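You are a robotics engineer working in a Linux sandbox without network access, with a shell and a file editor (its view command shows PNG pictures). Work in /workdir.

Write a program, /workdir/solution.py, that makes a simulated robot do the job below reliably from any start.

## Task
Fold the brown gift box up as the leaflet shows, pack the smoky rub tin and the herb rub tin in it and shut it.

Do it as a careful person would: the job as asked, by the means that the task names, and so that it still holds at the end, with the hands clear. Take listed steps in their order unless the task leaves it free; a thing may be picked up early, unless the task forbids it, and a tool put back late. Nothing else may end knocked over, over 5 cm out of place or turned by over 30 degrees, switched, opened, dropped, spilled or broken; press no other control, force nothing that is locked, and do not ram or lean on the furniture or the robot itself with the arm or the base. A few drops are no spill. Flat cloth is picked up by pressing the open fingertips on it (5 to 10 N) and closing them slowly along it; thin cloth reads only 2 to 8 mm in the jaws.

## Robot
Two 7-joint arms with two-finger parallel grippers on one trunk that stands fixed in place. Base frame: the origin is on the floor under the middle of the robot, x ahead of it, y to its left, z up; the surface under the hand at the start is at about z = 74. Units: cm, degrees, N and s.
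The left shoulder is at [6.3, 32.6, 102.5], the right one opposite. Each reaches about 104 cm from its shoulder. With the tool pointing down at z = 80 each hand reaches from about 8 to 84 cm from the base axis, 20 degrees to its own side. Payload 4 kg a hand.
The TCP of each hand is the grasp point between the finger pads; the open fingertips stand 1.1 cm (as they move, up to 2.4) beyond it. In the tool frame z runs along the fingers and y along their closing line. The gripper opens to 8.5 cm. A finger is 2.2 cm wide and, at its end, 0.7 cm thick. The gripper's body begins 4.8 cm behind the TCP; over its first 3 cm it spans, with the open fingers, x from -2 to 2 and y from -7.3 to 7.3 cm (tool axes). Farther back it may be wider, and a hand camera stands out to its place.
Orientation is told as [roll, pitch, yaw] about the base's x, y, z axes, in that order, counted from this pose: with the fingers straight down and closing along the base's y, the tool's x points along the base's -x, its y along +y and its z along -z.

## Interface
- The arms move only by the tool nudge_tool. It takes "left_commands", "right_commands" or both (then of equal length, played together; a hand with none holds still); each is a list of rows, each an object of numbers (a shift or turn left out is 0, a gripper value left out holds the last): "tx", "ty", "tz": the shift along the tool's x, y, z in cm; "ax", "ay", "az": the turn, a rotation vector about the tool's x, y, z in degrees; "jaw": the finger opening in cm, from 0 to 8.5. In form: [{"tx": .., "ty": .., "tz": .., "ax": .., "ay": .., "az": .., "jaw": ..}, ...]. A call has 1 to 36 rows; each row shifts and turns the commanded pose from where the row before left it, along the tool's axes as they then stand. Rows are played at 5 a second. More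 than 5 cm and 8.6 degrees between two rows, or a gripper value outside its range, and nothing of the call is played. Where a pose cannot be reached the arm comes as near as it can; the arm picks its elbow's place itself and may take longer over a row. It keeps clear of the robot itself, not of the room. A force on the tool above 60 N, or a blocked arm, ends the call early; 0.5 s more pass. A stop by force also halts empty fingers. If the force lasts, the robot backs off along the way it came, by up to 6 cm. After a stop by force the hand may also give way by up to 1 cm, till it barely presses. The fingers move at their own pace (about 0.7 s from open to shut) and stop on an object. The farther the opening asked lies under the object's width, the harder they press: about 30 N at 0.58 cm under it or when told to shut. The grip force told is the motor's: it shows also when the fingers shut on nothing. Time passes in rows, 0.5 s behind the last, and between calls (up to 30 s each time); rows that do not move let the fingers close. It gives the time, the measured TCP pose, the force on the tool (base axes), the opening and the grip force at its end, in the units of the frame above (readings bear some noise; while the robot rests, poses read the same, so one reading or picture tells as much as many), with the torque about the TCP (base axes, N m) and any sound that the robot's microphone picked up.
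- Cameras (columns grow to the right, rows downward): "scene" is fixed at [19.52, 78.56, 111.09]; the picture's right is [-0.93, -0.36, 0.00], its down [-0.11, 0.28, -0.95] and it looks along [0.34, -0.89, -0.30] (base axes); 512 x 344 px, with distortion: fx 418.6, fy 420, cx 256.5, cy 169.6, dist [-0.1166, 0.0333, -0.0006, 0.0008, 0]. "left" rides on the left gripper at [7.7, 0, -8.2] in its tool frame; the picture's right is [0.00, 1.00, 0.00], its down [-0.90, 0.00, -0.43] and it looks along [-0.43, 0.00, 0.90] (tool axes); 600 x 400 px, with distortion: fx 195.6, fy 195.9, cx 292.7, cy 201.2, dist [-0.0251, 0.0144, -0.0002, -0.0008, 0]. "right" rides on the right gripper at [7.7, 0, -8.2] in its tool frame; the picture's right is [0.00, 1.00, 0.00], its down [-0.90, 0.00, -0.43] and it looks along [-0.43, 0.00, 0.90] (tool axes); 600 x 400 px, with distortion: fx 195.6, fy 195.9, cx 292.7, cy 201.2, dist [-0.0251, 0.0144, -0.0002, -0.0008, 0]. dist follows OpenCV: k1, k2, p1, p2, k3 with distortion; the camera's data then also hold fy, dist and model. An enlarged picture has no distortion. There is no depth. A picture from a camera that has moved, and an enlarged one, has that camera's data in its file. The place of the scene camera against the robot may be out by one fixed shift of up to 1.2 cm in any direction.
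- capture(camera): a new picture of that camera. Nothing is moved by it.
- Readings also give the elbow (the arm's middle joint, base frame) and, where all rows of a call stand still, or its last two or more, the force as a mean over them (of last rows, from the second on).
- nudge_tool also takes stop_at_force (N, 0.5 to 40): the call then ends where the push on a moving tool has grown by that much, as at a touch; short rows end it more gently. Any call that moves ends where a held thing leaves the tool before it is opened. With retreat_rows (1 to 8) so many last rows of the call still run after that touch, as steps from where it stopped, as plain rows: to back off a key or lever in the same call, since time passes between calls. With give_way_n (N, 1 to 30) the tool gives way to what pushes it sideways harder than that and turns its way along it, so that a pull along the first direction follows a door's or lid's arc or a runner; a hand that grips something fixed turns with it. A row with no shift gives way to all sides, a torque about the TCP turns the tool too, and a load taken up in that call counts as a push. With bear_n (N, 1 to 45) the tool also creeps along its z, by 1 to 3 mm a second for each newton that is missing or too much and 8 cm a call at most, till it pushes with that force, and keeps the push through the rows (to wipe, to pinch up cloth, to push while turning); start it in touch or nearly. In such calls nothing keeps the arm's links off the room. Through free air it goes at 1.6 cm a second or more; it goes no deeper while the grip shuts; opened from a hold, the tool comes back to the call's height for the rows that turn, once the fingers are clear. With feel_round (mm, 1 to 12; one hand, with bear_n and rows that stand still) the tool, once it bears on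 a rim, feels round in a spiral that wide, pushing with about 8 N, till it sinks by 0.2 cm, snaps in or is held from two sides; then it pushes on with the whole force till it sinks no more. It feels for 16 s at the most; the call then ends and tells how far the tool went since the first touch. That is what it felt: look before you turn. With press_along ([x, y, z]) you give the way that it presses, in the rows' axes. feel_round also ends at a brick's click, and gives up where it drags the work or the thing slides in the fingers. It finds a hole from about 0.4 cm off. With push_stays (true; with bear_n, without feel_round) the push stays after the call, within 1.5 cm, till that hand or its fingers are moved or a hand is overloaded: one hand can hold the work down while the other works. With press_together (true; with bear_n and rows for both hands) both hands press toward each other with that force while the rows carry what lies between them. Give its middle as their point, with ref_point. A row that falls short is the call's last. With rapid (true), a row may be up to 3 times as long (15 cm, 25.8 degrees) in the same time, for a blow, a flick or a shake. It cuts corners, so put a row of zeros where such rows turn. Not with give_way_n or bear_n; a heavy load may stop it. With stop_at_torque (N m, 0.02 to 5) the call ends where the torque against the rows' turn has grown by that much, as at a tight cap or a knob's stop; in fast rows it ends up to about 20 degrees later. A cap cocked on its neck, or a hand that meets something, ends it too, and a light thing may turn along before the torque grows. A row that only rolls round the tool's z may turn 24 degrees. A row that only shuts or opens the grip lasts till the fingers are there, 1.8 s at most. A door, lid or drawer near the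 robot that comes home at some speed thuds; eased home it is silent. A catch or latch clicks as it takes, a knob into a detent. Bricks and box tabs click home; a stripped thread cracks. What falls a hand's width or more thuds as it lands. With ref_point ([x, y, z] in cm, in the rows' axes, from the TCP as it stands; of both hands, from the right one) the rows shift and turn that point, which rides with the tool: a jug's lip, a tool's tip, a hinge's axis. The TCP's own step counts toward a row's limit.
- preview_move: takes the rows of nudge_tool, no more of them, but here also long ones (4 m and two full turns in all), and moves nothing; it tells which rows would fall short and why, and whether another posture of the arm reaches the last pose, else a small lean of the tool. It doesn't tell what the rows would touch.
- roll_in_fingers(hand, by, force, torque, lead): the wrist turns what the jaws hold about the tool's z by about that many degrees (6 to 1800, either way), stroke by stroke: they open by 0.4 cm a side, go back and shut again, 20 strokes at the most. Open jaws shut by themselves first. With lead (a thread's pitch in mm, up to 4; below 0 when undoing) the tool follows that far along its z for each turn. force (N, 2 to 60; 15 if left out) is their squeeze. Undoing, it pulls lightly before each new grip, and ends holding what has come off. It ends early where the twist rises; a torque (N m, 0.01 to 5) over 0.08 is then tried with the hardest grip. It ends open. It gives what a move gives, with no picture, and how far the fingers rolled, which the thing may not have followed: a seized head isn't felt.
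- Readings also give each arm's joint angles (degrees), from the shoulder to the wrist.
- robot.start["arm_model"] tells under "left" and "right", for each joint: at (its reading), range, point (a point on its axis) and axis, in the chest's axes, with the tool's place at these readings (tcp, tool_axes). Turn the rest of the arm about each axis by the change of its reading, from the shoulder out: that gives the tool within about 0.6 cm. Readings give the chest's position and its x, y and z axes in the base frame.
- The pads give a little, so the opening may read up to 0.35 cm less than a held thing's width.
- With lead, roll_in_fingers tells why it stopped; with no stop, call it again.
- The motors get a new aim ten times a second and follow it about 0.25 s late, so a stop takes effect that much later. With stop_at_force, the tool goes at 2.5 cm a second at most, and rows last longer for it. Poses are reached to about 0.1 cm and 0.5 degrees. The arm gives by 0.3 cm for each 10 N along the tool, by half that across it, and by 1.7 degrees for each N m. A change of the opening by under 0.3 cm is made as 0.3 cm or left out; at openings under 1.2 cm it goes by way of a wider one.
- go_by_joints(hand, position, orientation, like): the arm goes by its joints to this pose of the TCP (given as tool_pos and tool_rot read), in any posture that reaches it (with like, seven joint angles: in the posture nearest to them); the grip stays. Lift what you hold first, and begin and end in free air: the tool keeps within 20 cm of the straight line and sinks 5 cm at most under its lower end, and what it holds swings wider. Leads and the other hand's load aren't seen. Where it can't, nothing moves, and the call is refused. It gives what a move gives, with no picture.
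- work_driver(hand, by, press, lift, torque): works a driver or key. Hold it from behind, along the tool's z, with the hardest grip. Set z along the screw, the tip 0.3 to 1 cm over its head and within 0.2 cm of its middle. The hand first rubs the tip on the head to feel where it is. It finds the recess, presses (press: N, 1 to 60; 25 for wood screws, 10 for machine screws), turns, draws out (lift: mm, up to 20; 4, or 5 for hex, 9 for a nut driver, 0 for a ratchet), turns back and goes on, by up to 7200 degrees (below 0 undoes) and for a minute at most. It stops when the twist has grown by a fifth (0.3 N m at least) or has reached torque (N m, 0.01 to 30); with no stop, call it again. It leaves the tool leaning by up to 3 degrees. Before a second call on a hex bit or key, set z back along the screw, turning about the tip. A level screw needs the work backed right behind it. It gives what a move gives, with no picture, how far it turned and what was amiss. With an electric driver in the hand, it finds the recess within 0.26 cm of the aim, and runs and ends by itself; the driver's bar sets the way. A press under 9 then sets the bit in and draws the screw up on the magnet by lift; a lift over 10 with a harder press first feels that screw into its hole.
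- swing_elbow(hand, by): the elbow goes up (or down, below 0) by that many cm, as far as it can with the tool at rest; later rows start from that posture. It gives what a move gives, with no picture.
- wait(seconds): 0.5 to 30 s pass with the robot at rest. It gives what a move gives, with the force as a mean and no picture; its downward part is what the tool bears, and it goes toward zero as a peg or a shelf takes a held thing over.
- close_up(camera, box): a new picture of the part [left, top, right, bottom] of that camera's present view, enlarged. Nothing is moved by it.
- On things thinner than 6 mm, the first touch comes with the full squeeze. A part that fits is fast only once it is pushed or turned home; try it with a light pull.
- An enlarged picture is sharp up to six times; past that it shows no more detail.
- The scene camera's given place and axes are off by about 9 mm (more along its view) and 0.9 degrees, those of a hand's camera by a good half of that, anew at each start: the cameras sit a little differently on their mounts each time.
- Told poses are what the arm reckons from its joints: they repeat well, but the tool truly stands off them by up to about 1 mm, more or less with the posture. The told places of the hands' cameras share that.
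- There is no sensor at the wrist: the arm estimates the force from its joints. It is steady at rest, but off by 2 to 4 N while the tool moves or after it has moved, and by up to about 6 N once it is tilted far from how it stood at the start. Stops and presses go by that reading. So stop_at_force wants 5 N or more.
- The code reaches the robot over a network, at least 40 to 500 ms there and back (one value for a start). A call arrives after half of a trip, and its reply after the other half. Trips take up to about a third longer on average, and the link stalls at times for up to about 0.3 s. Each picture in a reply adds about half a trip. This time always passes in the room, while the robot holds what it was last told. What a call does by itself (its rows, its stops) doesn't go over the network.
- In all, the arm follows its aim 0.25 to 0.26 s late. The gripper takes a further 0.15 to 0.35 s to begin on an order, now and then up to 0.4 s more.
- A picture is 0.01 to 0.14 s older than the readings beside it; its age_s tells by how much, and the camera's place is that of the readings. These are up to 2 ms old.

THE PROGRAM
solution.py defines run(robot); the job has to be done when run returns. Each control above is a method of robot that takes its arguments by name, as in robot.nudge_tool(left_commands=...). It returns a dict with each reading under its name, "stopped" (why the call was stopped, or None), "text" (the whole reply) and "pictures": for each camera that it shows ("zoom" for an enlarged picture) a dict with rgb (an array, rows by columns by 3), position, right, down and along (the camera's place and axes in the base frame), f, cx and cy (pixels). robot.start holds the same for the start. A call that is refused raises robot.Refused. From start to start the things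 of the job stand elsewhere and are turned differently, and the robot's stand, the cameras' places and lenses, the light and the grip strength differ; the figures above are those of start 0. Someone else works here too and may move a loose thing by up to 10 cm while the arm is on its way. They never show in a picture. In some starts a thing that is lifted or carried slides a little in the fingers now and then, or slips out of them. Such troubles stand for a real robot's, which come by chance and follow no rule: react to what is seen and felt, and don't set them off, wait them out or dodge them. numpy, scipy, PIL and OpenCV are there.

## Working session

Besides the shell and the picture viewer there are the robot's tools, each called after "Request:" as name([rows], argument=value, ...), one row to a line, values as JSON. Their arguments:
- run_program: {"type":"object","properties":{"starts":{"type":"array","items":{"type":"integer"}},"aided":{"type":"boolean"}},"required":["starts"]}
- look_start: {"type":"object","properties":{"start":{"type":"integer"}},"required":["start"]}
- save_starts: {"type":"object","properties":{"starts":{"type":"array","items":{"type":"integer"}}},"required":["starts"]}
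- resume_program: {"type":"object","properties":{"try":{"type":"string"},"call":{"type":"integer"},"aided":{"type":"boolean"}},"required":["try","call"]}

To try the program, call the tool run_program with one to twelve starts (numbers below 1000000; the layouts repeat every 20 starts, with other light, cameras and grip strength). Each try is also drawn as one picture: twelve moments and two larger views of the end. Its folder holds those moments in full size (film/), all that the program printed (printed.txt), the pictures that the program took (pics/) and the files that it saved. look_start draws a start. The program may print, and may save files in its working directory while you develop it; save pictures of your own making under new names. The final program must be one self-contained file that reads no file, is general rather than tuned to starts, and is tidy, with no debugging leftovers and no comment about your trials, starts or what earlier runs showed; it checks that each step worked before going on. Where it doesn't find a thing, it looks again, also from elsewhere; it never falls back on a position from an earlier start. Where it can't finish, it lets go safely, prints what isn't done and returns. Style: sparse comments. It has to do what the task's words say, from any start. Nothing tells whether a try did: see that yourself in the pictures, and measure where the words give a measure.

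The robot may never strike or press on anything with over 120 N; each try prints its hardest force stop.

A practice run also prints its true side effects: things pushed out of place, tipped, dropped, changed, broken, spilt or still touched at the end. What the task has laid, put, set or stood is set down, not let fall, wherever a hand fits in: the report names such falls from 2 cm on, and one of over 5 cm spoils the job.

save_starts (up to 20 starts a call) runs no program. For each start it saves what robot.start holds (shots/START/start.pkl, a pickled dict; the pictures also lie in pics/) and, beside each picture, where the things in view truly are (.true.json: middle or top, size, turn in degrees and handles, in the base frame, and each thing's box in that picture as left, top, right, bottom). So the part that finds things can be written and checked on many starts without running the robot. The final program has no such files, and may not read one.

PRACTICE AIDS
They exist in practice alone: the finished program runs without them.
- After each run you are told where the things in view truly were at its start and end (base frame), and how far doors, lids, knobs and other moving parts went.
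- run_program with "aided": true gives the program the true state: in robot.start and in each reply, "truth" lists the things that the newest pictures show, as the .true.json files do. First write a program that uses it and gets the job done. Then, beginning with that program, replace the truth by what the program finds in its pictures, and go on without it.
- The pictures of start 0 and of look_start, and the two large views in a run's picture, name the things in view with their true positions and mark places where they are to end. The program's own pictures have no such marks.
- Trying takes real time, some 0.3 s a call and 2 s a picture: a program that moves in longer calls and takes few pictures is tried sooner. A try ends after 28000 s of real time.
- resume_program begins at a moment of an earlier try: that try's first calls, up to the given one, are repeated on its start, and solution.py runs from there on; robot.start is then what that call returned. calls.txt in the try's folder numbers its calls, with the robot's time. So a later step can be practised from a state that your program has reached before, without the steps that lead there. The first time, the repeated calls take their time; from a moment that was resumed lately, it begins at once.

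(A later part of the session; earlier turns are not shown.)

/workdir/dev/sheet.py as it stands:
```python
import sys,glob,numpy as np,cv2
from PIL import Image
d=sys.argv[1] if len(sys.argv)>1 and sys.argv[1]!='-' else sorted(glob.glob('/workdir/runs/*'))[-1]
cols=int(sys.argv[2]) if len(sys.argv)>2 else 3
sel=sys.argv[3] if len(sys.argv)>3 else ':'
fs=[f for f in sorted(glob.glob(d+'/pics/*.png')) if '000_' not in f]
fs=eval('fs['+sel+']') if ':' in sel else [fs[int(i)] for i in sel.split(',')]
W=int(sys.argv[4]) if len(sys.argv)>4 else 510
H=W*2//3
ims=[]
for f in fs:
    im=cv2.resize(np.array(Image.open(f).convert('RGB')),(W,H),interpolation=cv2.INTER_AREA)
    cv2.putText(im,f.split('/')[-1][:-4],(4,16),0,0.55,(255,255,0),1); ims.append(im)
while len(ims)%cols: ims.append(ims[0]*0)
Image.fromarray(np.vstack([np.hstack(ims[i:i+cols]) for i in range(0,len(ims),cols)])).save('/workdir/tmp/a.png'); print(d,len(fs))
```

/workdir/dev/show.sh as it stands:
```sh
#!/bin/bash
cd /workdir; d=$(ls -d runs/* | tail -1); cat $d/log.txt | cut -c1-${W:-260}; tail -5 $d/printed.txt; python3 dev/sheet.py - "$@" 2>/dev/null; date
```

Request:
run_program(starts=[29], aided=true)

```text
start 29: the program ran to its end; ended at 175 s after 86 calls; force stops 0; side effects: none; picture: runs/019_start29/film.png
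truly, at the start (base frame, cm): brown gift box middle [43.1, -1.8, 74.1], turned 179.0 degrees; smoky rub tin middle [55.9, 13.4, 75.2], turned 132.0 degrees; brown gift box inside top [43.1, -2.2, 74.3], turned 179.0 degrees; herb rub tin middle [40.1, -45.0, 75.2], turned -117.0 degrees; brown gift box left front ear middle [53.5, 5.7, 74.1], turned to -0.0 degrees (shut 90.0, open 0.0); brown gift box front wall middle [43.2, 6.0, 74.1], turned to 0.0 degrees (shut 90.0, open 0.0); brown gift box left outer wall middle [54.2, -2.1, 74.1], turned to -0.0 degrees (shut 90.0, open 0.0); brown gift box left wall top middle [57.3, -2.1, 74.1], turned to -0.0 degrees (shut 90.0, open 0.0); brown gift box left inner wall middle [60.3, -2.2, 74.1], turned to -0.0 degrees (shut 90.0, open 0.0); brown gift box right front ear middle [33.0, 6.1, 74.1], turned to -0.0 degrees (shut 90.0, open 0.0); brown gift box left back ear middle [53.2, -9.8, 74.1], turned to 0.0 degrees (shut 90.0, open 0.0); brown gift box tuck flap middle [42.6, -24.8, 74.1], turned to -0.0 degrees (shut 90.0, open 0.0); brown gift box back wall middle [42.9, -9.8, 74.1], turned to -0.0 degrees (shut 90.0, open 0.0); brown gift box right outer wall middle [32.0, -1.6, 74.1], turned to -0.0 degrees (shut 90.0, open 0.0); brown gift box lid middle [42.8, -17.5, 74.1], turned to -0.0 degrees (shut 90.0, open 0.0); brown gift box left lid wing middle [52.0, -17.7, 74.1], turned to 0.0 degrees (shut 90.0, open 0.0)
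truly, at the end (base frame, cm): brown gift box middle [42.4, 9.7, 74.2], turned -180.0 degrees; smoky rub tin middle [58.2, 18.1, 75.2], turned 119.0 degrees; brown gift box inside top [42.4, 9.3, 74.3], turned -180.0 degrees; herb rub tin middle [40.1, -45.0, 75.2], turned -117.0 degrees; brown gift box front wall middle [42.4, 17.6, 74.3], turned to 3.8 degrees (shut 90.0, open 0.0); brown gift box left front ear middle [52.6, 17.5, 74.4], turned to 1.3 degrees (shut 90.0, open 0.0); brown gift box left outer wall middle [53.5, 9.7, 74.2], turned to 0.3 degrees (shut 90.0, open 0.0); brown gift box right front ear middle [32.1, 17.4, 74.4], turned to 1.2 degrees (shut 90.0, open 0.0); brown gift box left wall top middle [56.6, 9.7, 74.2], turned to -0.0 degrees (shut 90.0, open 0.0); brown gift box right outer wall middle [31.3, 9.7, 74.2], turned to 0.2 degrees (shut 90.0, open 0.0); brown gift box left inner wall middle [59.6, 9.7, 74.2], turned to -0.0 degrees (shut 90.0, open 0.0); brown gift box back wall middle [42.4, 1.8, 74.2], turned to -0.3 degrees (shut 90.0, open 0.0); brown gift box left back ear middle [52.6, 2.0, 74.2], turned to 0.6 degrees (shut 90.0, open 0.0); brown gift box right wall top middle [28.2, 9.7, 74.2], turned to -0.1 degrees (shut 90.0, open 0.0); brown gift box right back ear middle [32.2, 1.9, 74.2], turned to 0.4 degrees (shut 90.0, open 0.0); brown gift box right inner wall middle [25.2, 9.7, 74.2], turned to -0.1 degrees (shut 90.0, open 0.0)
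truly, parts that move: brown gift box left front ear turns from 90 (shut) to 0 (open) degrees: -0 at the start, -0 to 1.4 on the way, 1.3 at the end; brown gift box front wall turns from 90 (shut) to 0 (open) degrees: 0 at the start, 0 to 20.4 on the way, 3.8 at the end; brown gift box left outer wall turns from 90 (shut) to 0 (open) degrees: -0 at the start, -0 to 0.9 on the way, 0.3 at the end; brown gift box left wall top turns from 90 (shut) to 0 (open) degrees: -0 at the start, -0 to -0 on the way, -0 at the end; brown gift box left inner wall turns from 90 (shut) to 0 (open) degrees: -0 at the start, -0.1 to -0 on the way, -0 at the end; brown gift box right front ear turns from 90 (shut) to 0 (open) degrees: -0 at the start, -0 to 1.4 on the way, 1.2 at the end; brown gift box left back ear turns from 90 (shut) to 0 (open) degrees: 0 at the start, 0 to 0.6 on the way, 0.6 at the end; brown gift box tuck flap turns from 90 (shut) to 0 (open) degrees: -0 at the start, -0 to -0 on the way, -0 at the end
```

```bash
cd /workdir; dev/show.sh 2 : 760
```

```text
(0.8, 0.7, 1.1, -3, 0.6) dn:0.0 dy0.0 F5,21 w7.29 g9 | sq:0.6 dy0.3 F8,23 w5.78 g14 | 6:7.6 dy0.6 F6,17 w5.71 g12 | 18:20.4 dy0.6 F5,15 w5.68 g11 | off:4.2 dy0.3 F0,-1 w6.86 g0
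  STOP stopped in row 3 (left hand): the held thing left the tool; the commanded pose is now the 
  KEY stopped in row 3 (left hand) the held thing left the tool; the commanded pose is now the measured one
(0.35, 1.0, 1.2, -3, 0.35) dn:0.8 dy-0.1 F3,21 w6.63 g10 | sq:0.4 dy-0.1 F0,18 w5.25 g7 | 6:0.6 dy-0.3 F-4,10 w5.08 g3 | 18:3.7 dy-0.6 F-2,3 w5.02 g1 | off:3.7 dy-0.9 F-1,-2 w6.20 g0
  STOP stopped in row 3 (left hand): the held thing left the tool; the commanded pose is now the 
  KEY stopped in row 3 (left hand) the held thing left the tool; the commanded pose is now the measured one
(0.8, 1.0, 1.2, -3, 0.6) dn:0.0 dy-1.6 F4,25 w7.23 g12 | sq:0.0 dy-1.4 F10,28 w5.45 g11 | 6:0.1 dy-1.4 F-3,12 w5.41 g6 | 18:3.8 dy-1.9 F0,2 w5.28 g0 | off:3.8 dy-2.0 F-0,-1 w6.86 g0
  STOP stopped in row 3 (left hand): the held thing left the tool; the commanded pose is now the 
  KEY stopped in row 3 (left hand) the held thing left the tool; the commanded pose is now the measured one
(0.8, 1.4, 1.2, -3, 0.6) dn:0.0 dy-0.6 F4,25 w7.33 g13 | sq:0.2 dy-0.4 F10,28 w4.92 g9 | 6:0.0 dy-0.4 F-4,13 w4.92 g6 | 18:3.8 dy-0.8 F-1,2 w4.85 g1 | off:3.9 dy-0.9 F1,-2 w6.96 g0
  STOP stopped in row 3 (left hand): the held thing left the tool; the commanded pose is now the 
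  KEY stopped in row 3 (left hand) the held thing left the tool; the commanded pose is now the measured one
(0.8, 0.4, 1.2, -3, 0.6) dn:0.0 dy-1.2 F4,25 w7.29 g12 | sq:0.0 dy-1.2 F5,24 w6.07 g12 | 6:1.5 dy-1.2 F-5,14 w5.91 g7 | 18:3.8 dy-1.7 F-1,3 w5.84 g1 | off:3.9 dy-1.9 F1,-1 w6.93 g0
(0.8, 1.0, 1.8, -3, 0.6) dn:0.0 dy-1.1 F-2,29 w7.56 g16 | sq:0.1 dy-1.3 F-1,11 w5.97 g6 | 6:1.1 dy-1.3 F2,6 w5.61 g0 | 18:3.4 dy-1.2 F1,4 w5.35 g0 | off:3.8 dy-1.1 F-0,-1 w6.96 g0
(0.8, 1.4, 1.8, -3, 0.6) dn:0.0 dy-1.2 F-7,27 w7.66 g17 | sq:0.7 dy-1.5 F-0,11 w5.64 g6 | 6:2.3 dy-1.5 F2,6 w5.25 g1 | 18:3.2 dy-1.5 F1,4 w5.05 g0 | off:3.8 dy-1.5 F1,-1 w6.93 g0
  STOP stopped in row 3 (left hand): the held thing left the tool; the commanded pose is now the 
  KEY stopped in row 3 (left hand) the held thing left the tool; the commanded pose is now the measured one
(0.8, 1.0, 1.2, -6, 0.6) dn:0.1 dy-0.2 F-2,22 w7.42 g12 | sq:0.1 dy-0.2 F-6,22 w5.45 g9 | 6:0.5 dy-0.7 F-4,9 w5.35 g3 | 18:3.6 dy-0.8 F1,2 w5.21 g0 | off:3.7 dy-0.8 F0,-0 w6.93 g0
(0.8, 1.0, 1.8, -6, 0.6) dn:0.1 dy-0.5 F-10,30 w7.52 g17 | sq:0.2 dy-0.6 F-10,25 w6.07 g14 | 6:1.6 dy-1.3 F1,7 w5.54 g0 | 18:3.4 dy-1.3 F1,4 w5.41 g0 | off:3.8 dy-1.1 F0,-1 w6.93 g0
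  STOP stopped in row 3 (left hand): the held thing left the tool; the commanded pose is now the 
  KEY stopped in row 3 (left hand) the held thing left the tool; the commanded pose is now the measured one
(0.8, 1.0, 1.2, -1, 0.6) dn:0.0 dy-0.6 F4,26 w7.29 g13 | sq:0.0 dy-0.4 F10,29 w5.35 g13 | 6:0.0 dy-0.4 F-4,14 w5.31 g7 | 18:3.7 dy-1.0 F-1,2 w5.08 g1 | off:3.7 dy-1.1 F0,-2 w6.96 g0
  STOP stopped in row 5 (left hand): the held thing left the tool; the commanded pose is now the 
  KEY stopped in row 5 (left hand) the held thing left the tool; the commanded pose is now the measured one
  STOP stopped in row 3 (left hand): the held thing left the tool; the commanded pose is now the 
  KEY stopped in row 3 (left hand) the held thing left the tool; the commanded pose is now the measured one
(0.8, 1.0, 0.7, -3, 0.6) dn:0.0 dy-1.6 F3,20 w7.19 g9 | sq:0.3 dy-1.1 F8,21 w5.31 g8 | 6:3.4 dy-1.1 F-3,8 w5.15 g4 | 18:3.7 dy-1.4 F-1,2 w5.12 g2 | off:3.7 dy-1.6 F1,-0 w6.93 g0
  STOP stopped in row 3 (left hand): the held thing left the tool; the commanded pose is now the 
  KEY stopped in row 3 (left hand) the held thing left the tool; the commanded pose is now the measured one
(0.8, 2.0, 1.8, -4, 0.6) dn:0.1 dy-0.1 F-9,26 w7.72 g18 | sq:1.5 dy0.1 F1,14 w5.21 g8 | 6:1.5 dy0.2 F4,12 w4.69 g5 | 18:1.5 dy0.2 F1,6 w4.55 g1 | off:3.7 dy0.5 F0,-1 w6.96 g0
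/workdir/runs/019_start29 3
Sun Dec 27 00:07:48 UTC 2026
```

View /workdir/tmp/a.png

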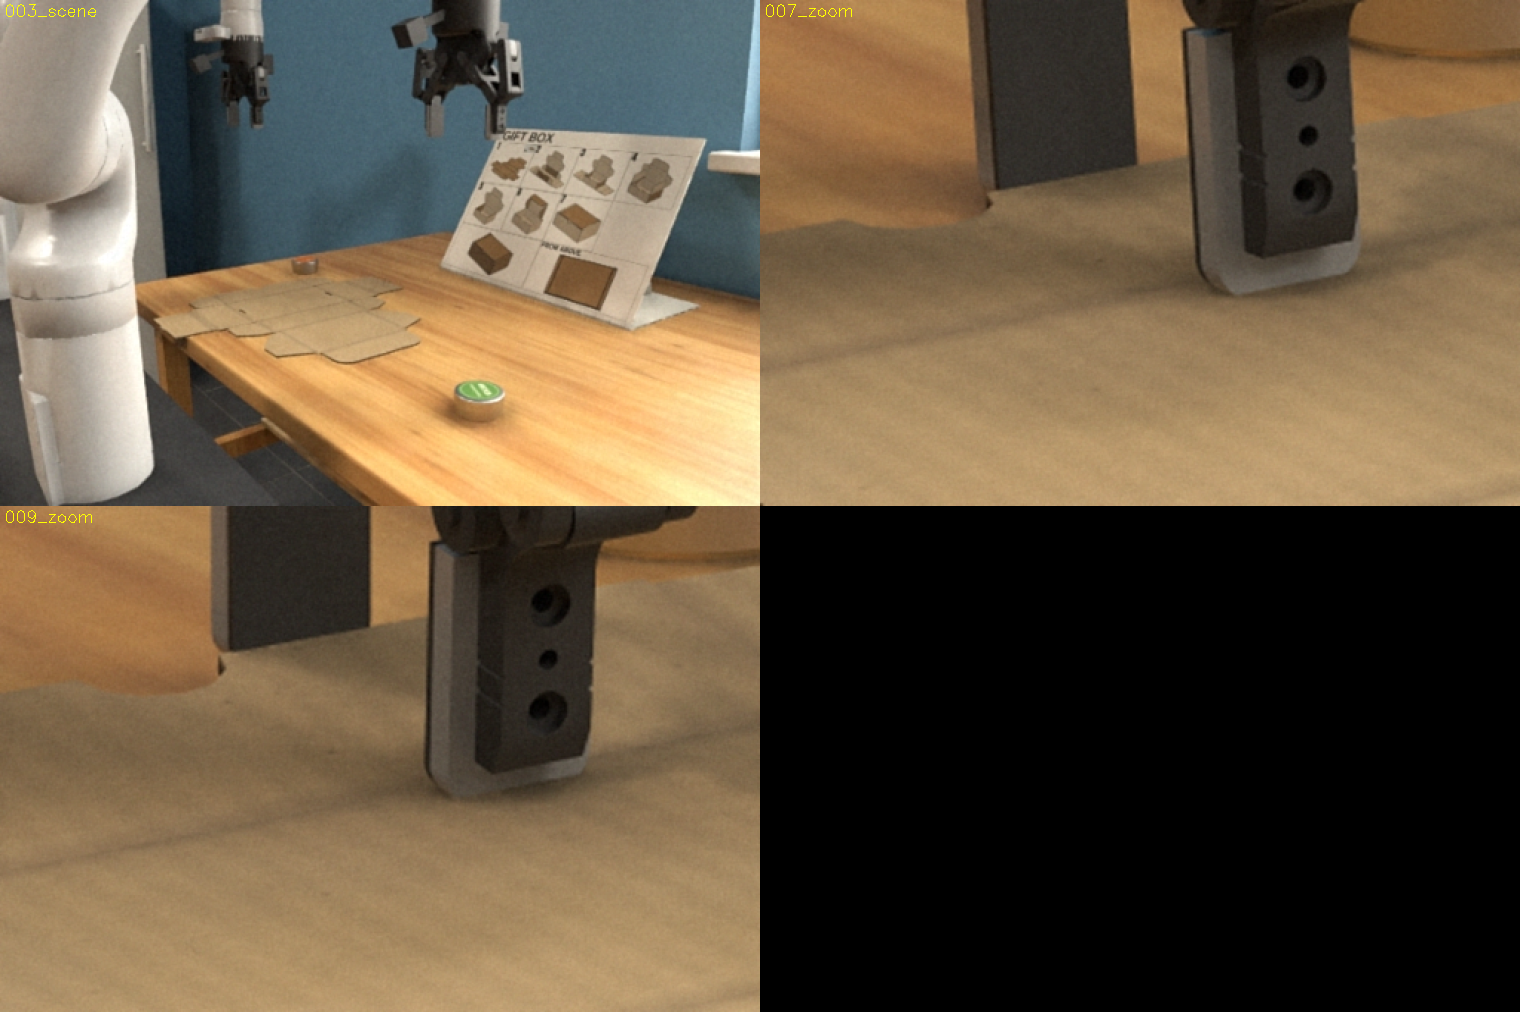

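```bash
cd /workdir; ls; ls dev src runs
```

```text
dev
pics
runs
shots
solution.py
src
start0
tmp
dev:
aid.py
e1.py
e2.py
e3.py
e4.py
e5.py
ik.py
lib.py
loc.py
mk.sh
sheet.py
show.sh
sim.py
st1.py
st2.py
st3.py
x1.py
x2.py

runs:
002_start0
003_start17
004_start17
005_start17
006_start17
007_start17
008_start17
009_start17
010_start17
011_start17
012_start17
013_start17
014_start17
015_start17
016_start1
016_start11
016_start12
016_start4
018_start29
018_start49
018_start69
018_start9
019_start29

src:
a_core.py
d_moves.py
```

```bash
cd /workdir; cat src/a_core.py; cat src/d_moves.py
```

```text
"""Folds the gift box as its leaflet shows, packs the two rub tins and shuts it."""
import math
import re
from typing import NamedTuple

import cv2
import numpy as np
from scipy import ndimage
from scipy.spatial.transform import Rotation

HANDS = ('left', 'right')
SIDE = {'left': -1, 'right': 1}
OTHER = {'left': 'right', 'right': 'left'}
X, Y, Z = np.eye(3)
DOWN = np.diag([-1.0, 1.0, -1.0])
TABLE = 74.0
CARD = 0.3
PAD = 0.75
OPEN = 8.5
FAST, EASY, SLOW, CREEP = 4.0, 1.5, 0.7, 0.35  # cm a row


class Failed(Exception):
    pass


def sin(degrees):
    return math.sin(math.radians(degrees))


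def cos(degrees):
    return math.cos(math.radians(degrees))


def unit(v):
    return np.asarray(v, float) / np.linalg.norm(v)


def turn(axis, degrees):
    return cv2.Rodrigues(unit(axis) * math.radians(degrees))[0]


def rotvec(R):
    return Rotation.from_matrix(R).as_rotvec()


def wrap(degrees):
    return (degrees + 180) % 360 - 180


def finger_length(jaw):
    return float(np.interp(jaw, [0, 2, 4, 6, 7.5, 8.5], [2.36, 2.36, 2.21, 1.86, 1.46, 1.08]))


class Pose(NamedTuple):
    """A hand's pose, by the point midway between its fingertips, and the pace of the way there."""
    tip: np.ndarray
    R: np.ndarray
    jaw: float
    step: float = FAST

    @property
    def tcp(self):
        return self.tip - self.R[:, 2] * finger_length(self.jaw)

    def but(self, shift=0, **changes):
        return self._replace(tip=self.tip + shift, **changes)

    def backed(self, by, **changes):
        return self.but(-self.R[:, 2] * by, **changes)


class Frame(NamedTuple):
    """The box's frame: x to its right, y to its lid, z up from the table. side = -1 mirrors x."""
    x: float
    y: float
    yaw: float
    z: float = TABLE
    side: int = 1

    def of(self, hand):
        return self._replace(side=SIDE[hand])

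    def vector(self, v):
        return turn(Z, self.yaw) @ (np.asarray(v, float) * (self.side, 1, 1))

    def point(self, p):
        return self.vector(p) + (self.x, self.y, self.z)

    def local(self, p):
        return turn(Z, -self.yaw) @ (np.asarray(p, float) - (self.x, self.y, self.z)) * (self.side, 1, 1)

    def pose(self, tip, up, camera, jaw, step=FAST):
        """up runs from the fingertips to the wrist; camera is the side that the camera stands on."""
        z = -unit(self.vector(up))
        y = unit(np.cross(z, self.vector(camera)))
        return Pose(self.point(tip), np.column_stack([np.cross(y, z), y, z]), jaw, step)


def between(a, b):
    """Rows from a to b at b's pace."""
    swing = rotvec(a.R.T @ b.R)
    length = max(np.linalg.norm(b.tip - a.tip), np.linalg.norm(b.tcp - a.tcp), abs(b.jaw - a.jaw) / 2)
    n = max(1, math.ceil(length / b.step - 0.01),
            math.ceil(np.degrees(np.linalg.norm(swing)) / np.clip(7 * b.step, 3, 8) - 0.01))
    return [Pose(a.tip + (b.tip - a.tip) * t, a.R @ cv2.Rodrigues(swing * t)[0], a.jaw + (b.jaw - a.jaw) * t, b.step)
            for t in np.arange(1, n + 1) / n]


def rows_along(start, waypoints):
    rows = []
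    for pose in waypoints:
        rows += between(rows[-1] if rows else start, pose)
    return rows


class Arms:
    def __init__(self, robot):
        self.robot = robot
        self.reading = robot.start
        self.aim = {hand: self.measured(hand) for hand in HANDS}
        self.wanted = dict(self.aim)
        self.heard = ''

    def measured(self, hand, jaw=None):
        R = Rotation.from_euler('xyz', self.reading[hand + '_tool_rot'], degrees=True).as_matrix() @ DOWN
        jaw = float(np.clip(self.width(hand), 0, OPEN)) if jaw is None else jaw
        return Pose(np.array(self.reading[hand + '_tool_pos']) + R[:, 2] * finger_length(jaw), R, jaw)

    def width(self, hand):
        return self.reading[hand + '_grip_width']

    def force(self, hand):
        return np.array(self.reading[hand + '_ft_force'])

    def note(self, reply):
        self.reading = reply
        self.heard += str(reply.get('sound', ''))

    def commands(self, hand, rows):
        last, commands = self.aim[hand], []
        for pose in rows:
            values = [*last.R.T @ (pose.tcp - last.tcp), *np.degrees(rotvec(last.R.T @ pose.R))]
            commands.append({key: round(float(v), 4) for key, v in zip(('tx', 'ty', 'tz', 'ax', 'ay', 'az'), values)})
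            if abs(pose.jaw - last.jaw) > 1e-6:
                commands[-1]['jaw'] = round(float(np.clip(pose.jaw, 0, OPEN)), 3)
            last = pose
        return commands

    def move(self, paths, stop_at_force=None):
        """Plays the hands' waypoints together. Returns False if a touch ended the move."""
        rows = {hand: rows_along(self.aim[hand], path) for hand, path in paths.items()}
        self.wanted.update({hand: path[-1] for hand, path in paths.items()})
        options = {'stop_at_force': stop_at_force} if stop_at_force else {}
        for _ in range(40):
            for hand in HANDS:
                if not rows.get(hand) and self.aim[hand] is not self.wanted[hand]:
                    rows[hand] = between(self.aim[hand], self.wanted[hand])
            rows = {hand: r for hand, r in rows.items() if r}
            if not rows:
                return True
            n = min(36, max(map(len, rows.values())))
            batch = {hand: (r + r[-1:] * n)[:n] for hand, r in rows.items()}
            self.note(self.robot.nudge_tool(**{hand + '_commands': self.commands(hand, r) for hand, r in batch.items()}, **options))
            stop = self.reading['stopped']
            if not stop:
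                for hand in batch:
                    rows[hand] = rows[hand][n:]
                    self.aim[hand] = batch[hand][-1] if rows[hand] else self.wanted[hand]
                continue
            # A stop sets both hands' aims to where they stand.
            row = int(re.search(r'row (\d+)|$', stop).group(1) or n) - 1
            for hand in HANDS:
                self.aim[hand] = self.measured(hand, batch[hand][min(row, n - 1)].jaw if hand in batch else self.aim[hand].jaw)
            if 'left the tool' not in stop:
                self.wanted.update({hand: self.aim[hand] for hand in paths})
                if stop_at_force:
                    return False
                raise Failed('the arm was stopped: ' + stop)
            rows = {hand: rows_along(self.aim[hand], r[min(row, len(r) - 1):]) for hand, r in rows.items()}
        raise Failed('the arm kept stopping')

    def go(self, hand, *waypoints, **options):
        return self.move({hand: waypoints}, **options)


# The blank, in its own frame.
HALF_DEPTH = 5.15
WALL = 5.5
EAR_X, SIDE_X, WING_X = 8.0, 8.32, 7.2
FRONT, BACK = -1, 1


def along(angle, end=FRONT):
    """Up a front or back wall that is folded by this angle."""
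    return np.array([0, end * cos(angle), sin(angle)])


def inward(angle, end=FRONT):
    return np.array([0, -end * sin(angle), cos(angle)])


def on_wall(x, height, angle, off=0.0, end=FRONT):
    return np.array([x, end * HALF_DEPTH, CARD / 2]) + along(angle, end) * height + inward(angle, end) * off


def lean(x=0.0, y=0.0):
    return unit([math.tan(math.radians(x)), math.tan(math.radians(y)), 1])


def touching(box, point, normal, up, camera, step, jaw=0.0, card=CARD / 2):
    """The pose in which the fingertips just touch a panel through this point."""
    pose, normal = box.pose(point, up, camera, jaw, step), unit(box.vector(normal))
    corner = np.abs(normal @ pose.R[:, :2]) @ (1.1, PAD + jaw / 2)
    return pose.but(normal * (card + corner))
```

```bash
cd /workdir; cat dev/st2.py; cat dev/st3.py; cat dev/x1.py; cat dev/x2.py; cat dev/aid.py; cat dev/mk.sh; cat dev/show.sh
```

```text
def wall_grip(F, x, angle, jaw, step=SLOW, height=2.8, camera=X, cant=0.0):
    return F.pose(on_wall(x, height, angle), along(angle) * cos(cant) + X * sin(cant), camera, jaw, step)

def lift_edge(a, h, F, crease, end, length, cam=X, views=()):
    reach, gap, squeeze, press, top = 0.6 + PAD, 0.8, 0.7, 1.1, 48

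    def rolled(roll, jaw, height, step=SLOW):
        heel = np.array([crease[0], crease[1] - end * reach, CARD + height])
        return F.pose(heel + along(roll, end) * (PAD + jaw / 2), inward(roll, end), cam, jaw, step)

    def span(roll):
        return reach * cos(roll) + math.sqrt(length ** 2 - (reach * sin(roll)) ** 2) - PAD - squeeze

    wide = length + gap + reach - PAD
    K = dict(half=22, at=(0, 10, 6))
    a.go(h, rolled(-3, wide, 8, FAST), rolled(-3, wide, 1, EASY), rolled(-3, wide, -press, CREEP), rolled(-3, wide, -press),
         *[rolled(-3, span(0), -press, CREEP)] * 3, *[rolled(t, span(t), -press) for t in np.linspace(-3, top, 13)[1:]]); say(a, 'roll', *views, **K)
    wide = span(top) + 2.2
    a.go(h, *[rolled(top, wide, -press)] * 2, rolled(top, wide, 3, EASY), rolled(10, wide, 6, FAST)); say(a, 'off')

def front_wall(a, h, F, x, cam=X, views=()):
    K = dict(half=12, at=(0, -5, 4))
    lift_edge(a, h, F, (x, -HALF_DEPTH), FRONT, WALL, cam)
    G = F.pose(on_wall(x, 2.8, 0) + Z * 1.75, along(58), cam, 4, SLOW)
    a.go(h, G.backed(6, step=FAST), G.backed(2.5, step=EASY), G, *[wall_grip(F, x, 58, 0, camera=cam)] * 3); say(a, 'clamp', *views, **K)
    a.go(h, *[wall_grip(F, x, t, 0, camera=cam) for t in (*np.linspace(58, 132, 12), 120, 105, 90, 70)]); say(a, 'over', *views, **K)
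    g = wall_grip(F, x, 70, 3, camera=cam)
    a.go(h, g, g, g.backed(5, step=EASY), g.backed(10, step=FAST))

def back_wall(a, F, views=(), last=150):
    K = dict(half=22, at=(0, 5, 6))
    def finger(r, angle, tilt=50, step=EASY):
        return touching(F, on_wall(0, r, angle, end=BACK), -inward(angle, BACK), lean(0, tilt), X, step)
    prop = lambda y, z, step: F.pose((0, y, z), lean(0, 50), X, 0, step)
    a.go('left', F.pose((0, -22, 25), Z, X, 0))
    lift_edge(a, 'right', F, (0, 20.6), BACK, 4.8)
    hold = lambda z, step: touching(F, (0, 0, CARD / 2 + z), Z, lean(0, -14), X, step)
    a.move({'left': [hold(12, FAST), hold(3.5, EASY), hold(-0.9, SLOW)], 'right': [prop(29, 8, FAST), prop(27.5, 0.95, EASY)]}); say(a, 'hold', *views, **K)
    a.go('right', prop(23.5, 0.95, SLOW), prop(22, 3, EASY), finger(15, 20)); say(a, 'under')
    a.go('right', finger(14, 35), finger(12, 50), finger(9, 65), finger(6, 80), finger(4.3, 90)); say(a, 'up', *views, **K)
    a.go('right', finger(4.3, 105, 45, SLOW), finger(4.3, 116, 40, SLOW)); say(a, 'over', *views, **K)
    a.go('right', finger(4.3, 90, 50, EASY), finger(4.3, 70, 55, EASY), finger(5, 48, 62, EASY))
    g = lambda t, jaw=0, step=SLOW: wall_grip(F, -2.5, t, jaw, step)
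    out = hold(1, EASY)
    a.go('left', out, out.but(Z * 7, step=FAST), g(68, 3, FAST).backed(6), g(68, 3, EASY), *[g(68)] * 3); say(a, 'clamp', *views, **K)
    a.move({'right': [finger(5, 48, 62)] * 3 + [finger(4.3, 70, 55, SLOW), finger(4.3, 90, 50, SLOW), finger(4.3, 105, 40, SLOW)], 'left': [g(88, step=EASY)]}); say(a, 'again', *views, **K)
    a.move({'right': [finger(4.3, 120, 28, SLOW), finger(4.3, 135, 20, SLOW)], 'left': [g(70), g(60), g(45)]}); say(a, 'again', *views, **K)
    for t in (142, 147, 152, 156, 160, 163, 166, 169, 172, 175, 178, 181, 184):
        a.go('right', finger(4.3, t, 10, CREEP)); say(a, f'push{t}', **K)
        if TRUTH['back wall']['now'] > last: break
    say(a, 'pushed', *views, **K)
    a.move({'right': [finger(4.3, 140, 15, SLOW), finger(4.3, 120, 30, SLOW), finger(4.3, 100, 45, SLOW), finger(4.5, 70, 50, EASY), prop(22, 12, FAST)], 'left': [g(45)] * 5 + [g(60), g(80)]})
    say(a, 'free', *views, **K)
def carry(a, h, F0, F1, x, cam=X, angle=80, lift=0.8):
    n = max(1, math.ceil(abs(wrap(F1.yaw - F0.yaw)) / 15))
    frames = [Frame(F0.x + (F1.x - F0.x) * t, F0.y + (F1.y - F0.y) * t, F0.yaw + wrap(F1.yaw - F0.yaw) * t, TABLE + lift, F0.side) for t in np.arange(n + 1) / n]
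    a.go(h, *[wall_grip(f, x, angle, 0, 0.9, camera=cam) for f in frames], wall_grip(F1, x, 68, 0, camera=cam))

def hold(F, angle=90, jaw=0, step=SLOW, press=0.0):
    """F is the frame of the working side."""
    return wall_grip(F, -3.0, angle, jaw, step, 2.2, X, -30).but(-Z * press)

def ear(a, h, F, end, wall, views=(), last=160, start=-10):
    K = dict(half=13, at=(F.side * 6, 0, 5))
    def finger(angle, step=SLOW, gap=0.0):
        point = on_wall(EAR_X + 3.4 * cos(angle), 2.5, wall, 3.4 * sin(angle), end)
        normal = X * sin(angle) - inward(wall, end) * cos(angle)
        up = lean(np.interp(angle, [60, 150], [45, 30]), end * np.interp(angle, [0, 90, 150], [20, 0, -15 if end == BACK else -5]))
        return touching(F, point + normal * gap, normal, up, -Y, step)
    first = finger(start - 12, EASY, 1.0)
    a.go(h, first.backed(9, step=FAST), first, *[finger(t, EASY if t < 100 else SLOW) for t in (*range(start, last, 20), last)]); say(a, 'ear', *views, **K)
    a.go(h, *[finger(t, EASY) for t in range(last - 20, 60, -20)], finger(70, EASY, 1.0), finger(70, FAST, 1.0).backed(8)); say(a, 'ear off')

def side(a, h, F, views=(), y=-0.5):
    o = OTHER[h]; K = dict(half=15, at=(F.side * 7, 0, 5))
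    prop = lambda x, z, step: F.pose((x, y, z), lean(50, -8), -Y, 0, step)
    def finger(r, angle, tilt=50, step=EASY):
        return touching(F, (SIDE_X + r * cos(angle), y, CARD / 2 + r * sin(angle)), (sin(angle), 0, -cos(angle)), lean(tilt, -12), -Y, step)
    g = hold(F, 66); M = turn(F.vector(Y) * F.side, -5); pivot = F.point((-20, 0, 0))
    lifted = Pose(pivot + M @ (g.tip - pivot) + Z * 0.8, M @ g.R, 0, SLOW)
    a.move({o: [g, lifted], h: [prop(25, 8, FAST), prop(23, 1.1, EASY)]}); say(a, 'lift', *views, **K)
    a.go(h, prop(18.5, 1.1, SLOW))
    a.go(o, g, hold(F, 90, press=0.5)); say(a, 'under', *views, **K)
    a.go(h, finger(9, 20), finger(7.5, 40), finger(5.5, 60), finger(4.5, 75, step=SLOW), finger(4.5, 93, 45, SLOW)); say(a, 'up', *views, **K)
    def roll(angle, step=SLOW, gap=0.1, reach=3.4):
        strip = min(90, angle * 0.78)
        hinge = np.array([SIDE_X - 0.69 * sin(strip), y, 5.66 + 0.69 * cos(strip)])
        normal = np.array([cos(angle), 0, sin(angle)])
        point = hinge + reach * np.array([-sin(angle), 0, cos(angle)]) + normal * CARD / 2
        tilt = np.interp(angle, [0, 90, 180], [35, 25, 0])
        across = np.array([cos(tilt), 0, -sin(tilt)])
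        if across @ normal > 0: point = point + across * PAD
        jaw = max(0, (SIDE_X + CARD / 2 + gap - point[0]) / cos(tilt)) if angle >= 90 else np.interp(angle, [0, 90], [2, 4.9])
        up = np.array([sin(tilt), 0, cos(tilt)]) * cos(12) - Y * sin(12)
        return F.pose(point + across * jaw / 2, up, np.cross(up, across) * -1, jaw, step)
    a.go(h, finger(8.5, 91, 40), roll(0, EASY), *[roll(t) for t in range(15, 91, 15)]); say(a, 'over', *views, **K)
    a.go(h, *[roll(t, CREEP) for t in range(100, 141, 10)]); say(a, 'down', *views, **K)
    a.go(h, *[roll(t, CREEP) for t in range(150, 181, 10)], *[roll(180, gap=0)._replace(jaw=0)] * 3); say(a, 'squeeze', *views, **K)
    a.go(h, roll(180, CREEP, 0).but(-Z * 1.8, jaw=0)); say(a, 'press')
    end = roll(180, CREEP, 0)
    a.go(h, end.but(-Z * 0.6, jaw=0), *[end.but(-Z * 0.6, jaw=3)] * 2); say(a, 'open', *views, **K)
    a.go(h, end.but(Z * 1, jaw=3, step=EASY), end._replace(jaw=3).backed(9, step=FAST)); say(a, 'off')
POSTURE = {'left': [-6, 28, -38, 80, 17, 79, 148], 'right': [-10, 33, -46, 85, 24, 72, 142]}
def home(a, h, y=26):
    a.note(a.robot.go_by_joints(hand=h, position=[48, -SIDE[h] * y, 102], orientation=[0, 0, 0], like=POSTURE[h]))
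    a.aim[h] = a.wanted[h] = a.measured(h)
def run(robot):
    global JOINTS
    JOINTS = True
    _take(robot.start); a = Arms(robot)
    last = {43.46: 139, 52.88: 145, 43.56: 150, 44.77: 162}[robot.start['left_tool_pos'][0]]
    log('last', last)
    V = ((0, 0),)
    try:
        home(a, 'right', 34); home(a, 'left', 20)
        _take(robot.capture(camera='scene')); F = true_frame()
        front_wall(a, 'left', F, -2.5)
        say(a, 'front', *V, at=(0, 5, 6), half=22); F = true_frame()
        back_wall(a, F, views=V, last=last)
        F2 = Frame(47, -9, 270); F1 = F._replace(x=46, y=-9)
        a.go('right', F2.pose((26, 0, 24), lean(20, 0), -Y, 0))
        carry(a, 'left', F, F1, -2.5); carry(a, 'left', F1, F2, -2.5); say(a, 'turned', *V)
        F = true_frame()
        a.go('left', *[wall_grip(F, -2.5, 68, 1.5)] * 2, hold(F, 68, 1.5), *[hold(F, 68)] * 3, hold(F, 90, press=.5)); say(a, 'held', *V)
        F = true_frame()
        ear(a, 'right', F, BACK, TRUTH['back wall']['now'], views=V, start=int(min(0, TRUTH['right back ear']['now'])))
        ear(a, 'right', F, FRONT, 90, views=V)
        side(a, 'right', F, views=V)
        a.go('left', hold(F, 88), *[hold(F, 88, 2)] * 2, hold(F, 88, 2).backed(8, step=EASY)); say(a, 'end', *V)
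    except Failed as e:
        log('FAILED', e)
POSTURE = {'left': [-6, 28, -38, 80, 17, 79, 148], 'right': [-10, 33, -46, 85, 24, 72, 142]}
def home(a, h, y=26):
    a.note(a.robot.go_by_joints(hand=h, position=[48, -SIDE[h] * y, 102], orientation=[0, 0, 0], like=POSTURE[h]))
    a.aim[h] = a.wanted[h] = a.measured(h)
def trial(a, h, F, gap, squeeze, press, roll0, inset, x=-2.5, pics=False):
    reach = inset + PAD
    def rolled(roll, jaw, height, step=SLOW):
        heel = np.array([x, reach - HALF_DEPTH, CARD + height])
        return F.pose(heel + along(roll) * (PAD + jaw / 2), inward(roll), X, jaw, step)
    wide = WALL + gap + inset; w = WALL + inset - squeeze; out = []
    def rec(tag):
        b = F.local([*TRUTH['brown gift box']['centre']])
        out.append(f"{tag}:{TRUTH['front wall']['now']:.1f} dy{b[1]:.1f} F{a.force(h)[1]:.0f},{a.force(h)[2]:.0f} w{a.width(h):.2f} g{a.reading[h + '_grasp_force']:.0f}")
    a.go(h, rolled(roll0, wide, 2, FAST), rolled(roll0, wide, .5, EASY), rolled(roll0, wide, -press, CREEP)); rec('dn')
    a.go(h, *[rolled(roll0, w, -press, CREEP)] * 3); rec('sq')
    if pics: zoom(a, (x, -8, 1), 3.5)
    a.go(h, *[rolled(t, w, -press) for t in np.linspace(roll0, 6, 4)[1:]]); rec('6')
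    if pics: zoom(a, (x, -8, 1), 3.5)
    a.go(h, *[rolled(t, w, -press) for t in np.linspace(6, 18, 4)[1:]]); rec('18')
    a.go(h, *[rolled(18, wide, -press)] * 2, rolled(18, wide, 2, EASY)); rec('off')
    log((gap, squeeze, press, roll0, inset), ' | '.join(out))
    p = lambda z, s: F.pose((x, -9.5, CARD + z), Z, X, 0, s)
    a.go(h, p(3, FAST), p(3, FAST), p(-.5, EASY), p(3, FAST))
def run(robot):
    _take(robot.start); a = Arms(robot)
    home(a, 'right', 34); home(a, 'left', 20)
    _take(robot.capture(camera='scene'))
    for i, p in enumerate([(.8, .7, 1.1, -3, .6), (.35, 1.0, 1.2, -3, .35), (.8, 1.0, 1.2, -3, .6), (.8, 1.4, 1.2, -3, .6), (.8, .4, 1.2, -3, .6), (.8, 1.0, 1.8, -3, .6),
              (.8, 1.4, 1.8, -3, .6), (.8, 1.0, 1.2, -6, .6), (.8, 1.0, 1.8, -6, .6), (.8, 1.0, 1.2, -1, .6), (.8, 1.0, .7, -3, .6), (.8, 2.0, 1.8, -4, .6)]):
        trial(a, 'left', true_frame(), *p, pics=i == 0)

# ---------------- dev helpers
import builtins, time as _time
_log = None
def log(*a):
    global _log
    if LOCAL: builtins.print(*a); return
    if _log is None: _log = open('log.txt', 'w')
    builtins.print(*a, file=_log); _log.flush()
LOCAL = globals().get('LOCAL', False)
TRUTH = {}
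def _take(rep):
    for t in rep.get('truth', []): TRUTH[t['name'].replace('brown gift box ', '')] = t
_note = Arms.note
def _note2(self, reply):
    _note(self, reply); _take(reply)
    if reply['stopped']: log('  STOP', reply['stopped'][:90])
    if not LOCAL:
        for k in reply:
            if k not in self.robot.start and k != 'truth' and 'joints allow' not in k and 'mean force' not in k: log('  KEY', k, reply[k])
Arms.note = _note2
def true_frame():
    b = TRUTH['brown gift box']; return Frame(b['centre'][0], b['centre'][1], b['yaw'])
def angles():
    b = TRUTH['brown gift box']
    return ' '.join(f"{''.join(w[0] for w in n.split()).upper()}={t['now']:.0f}" for n, t in TRUTH.items() if abs(t.get('now', 0)) > 1.5) + f" box{b['centre']} {b['yaw']} t{b['tilt']}"
def say(arms, tag, *views, **kw):
    L = arms.reading
    if not LOCAL: _take(arms.robot.start) if not TRUTH else 0
    err = lambda h: np.linalg.norm(arms.measured(h, arms.aim[h].jaw).tip - arms.aim[h].tip)
    log(f"{tag} t{L['t']}", angles(), *[f"{h[0].upper()}:F{np.round(arms.force(h)).astype(int)} w{arms.width(h)} e{err(h):.1f}" + (f" q{np.round(L[h+'_joint angles']).astype(int)}" if JOINTS else '') for h in HANDS], arms.heard)
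    arms.heard = ''
    if LOCAL:
        log('      ', arms.robot.hits())
        if views and SNAP: arms.robot.snap(tag, views, **kw)
    elif views and PICS: zoom(arms, kw.get('at', (0, 0, 4)), kw.get('half', 13))
JOINTS = False; SNAP = True; PICS = True
def zoom(arms, at, half, cam='scene'):
    c = arms.robot.start['pictures'].get(cam) if cam == 'scene' else None
    if c is None:
        c = arms.robot.capture(camera=cam)['pictures'][cam]
        if cam == 'scene': arms.robot.start['pictures'][cam] = c
    d = true_frame().point(at) - c['position']; z = d @ c['along']
    u = c['cx'] + c['f'] * (d @ c['right']) / z; v = c['cy'] + c['f'] * (d @ c['down']) / z; k = c['f'] * half / z
    H, W = c['rgb'].shape[:2]
    _take(arms.robot.close_up(camera=cam, box=[max(0, u - k * 1.5), max(0, v - k), min(W, u + k * 1.5), min(H, v + k)]))
#!/bin/bash
cd /workdir; cat src/*.py dev/aid.py "$@" > solution.py; python3 -m py_compile solution.py && rm -rf __pycache__
#!/bin/bash
cd /workdir; d=$(ls -d runs/* | tail -1); cat $d/log.txt | cut -c1-${W:-260}; tail -5 $d/printed.txt; python3 dev/sheet.py - "$@" 2>/dev/null; date
```

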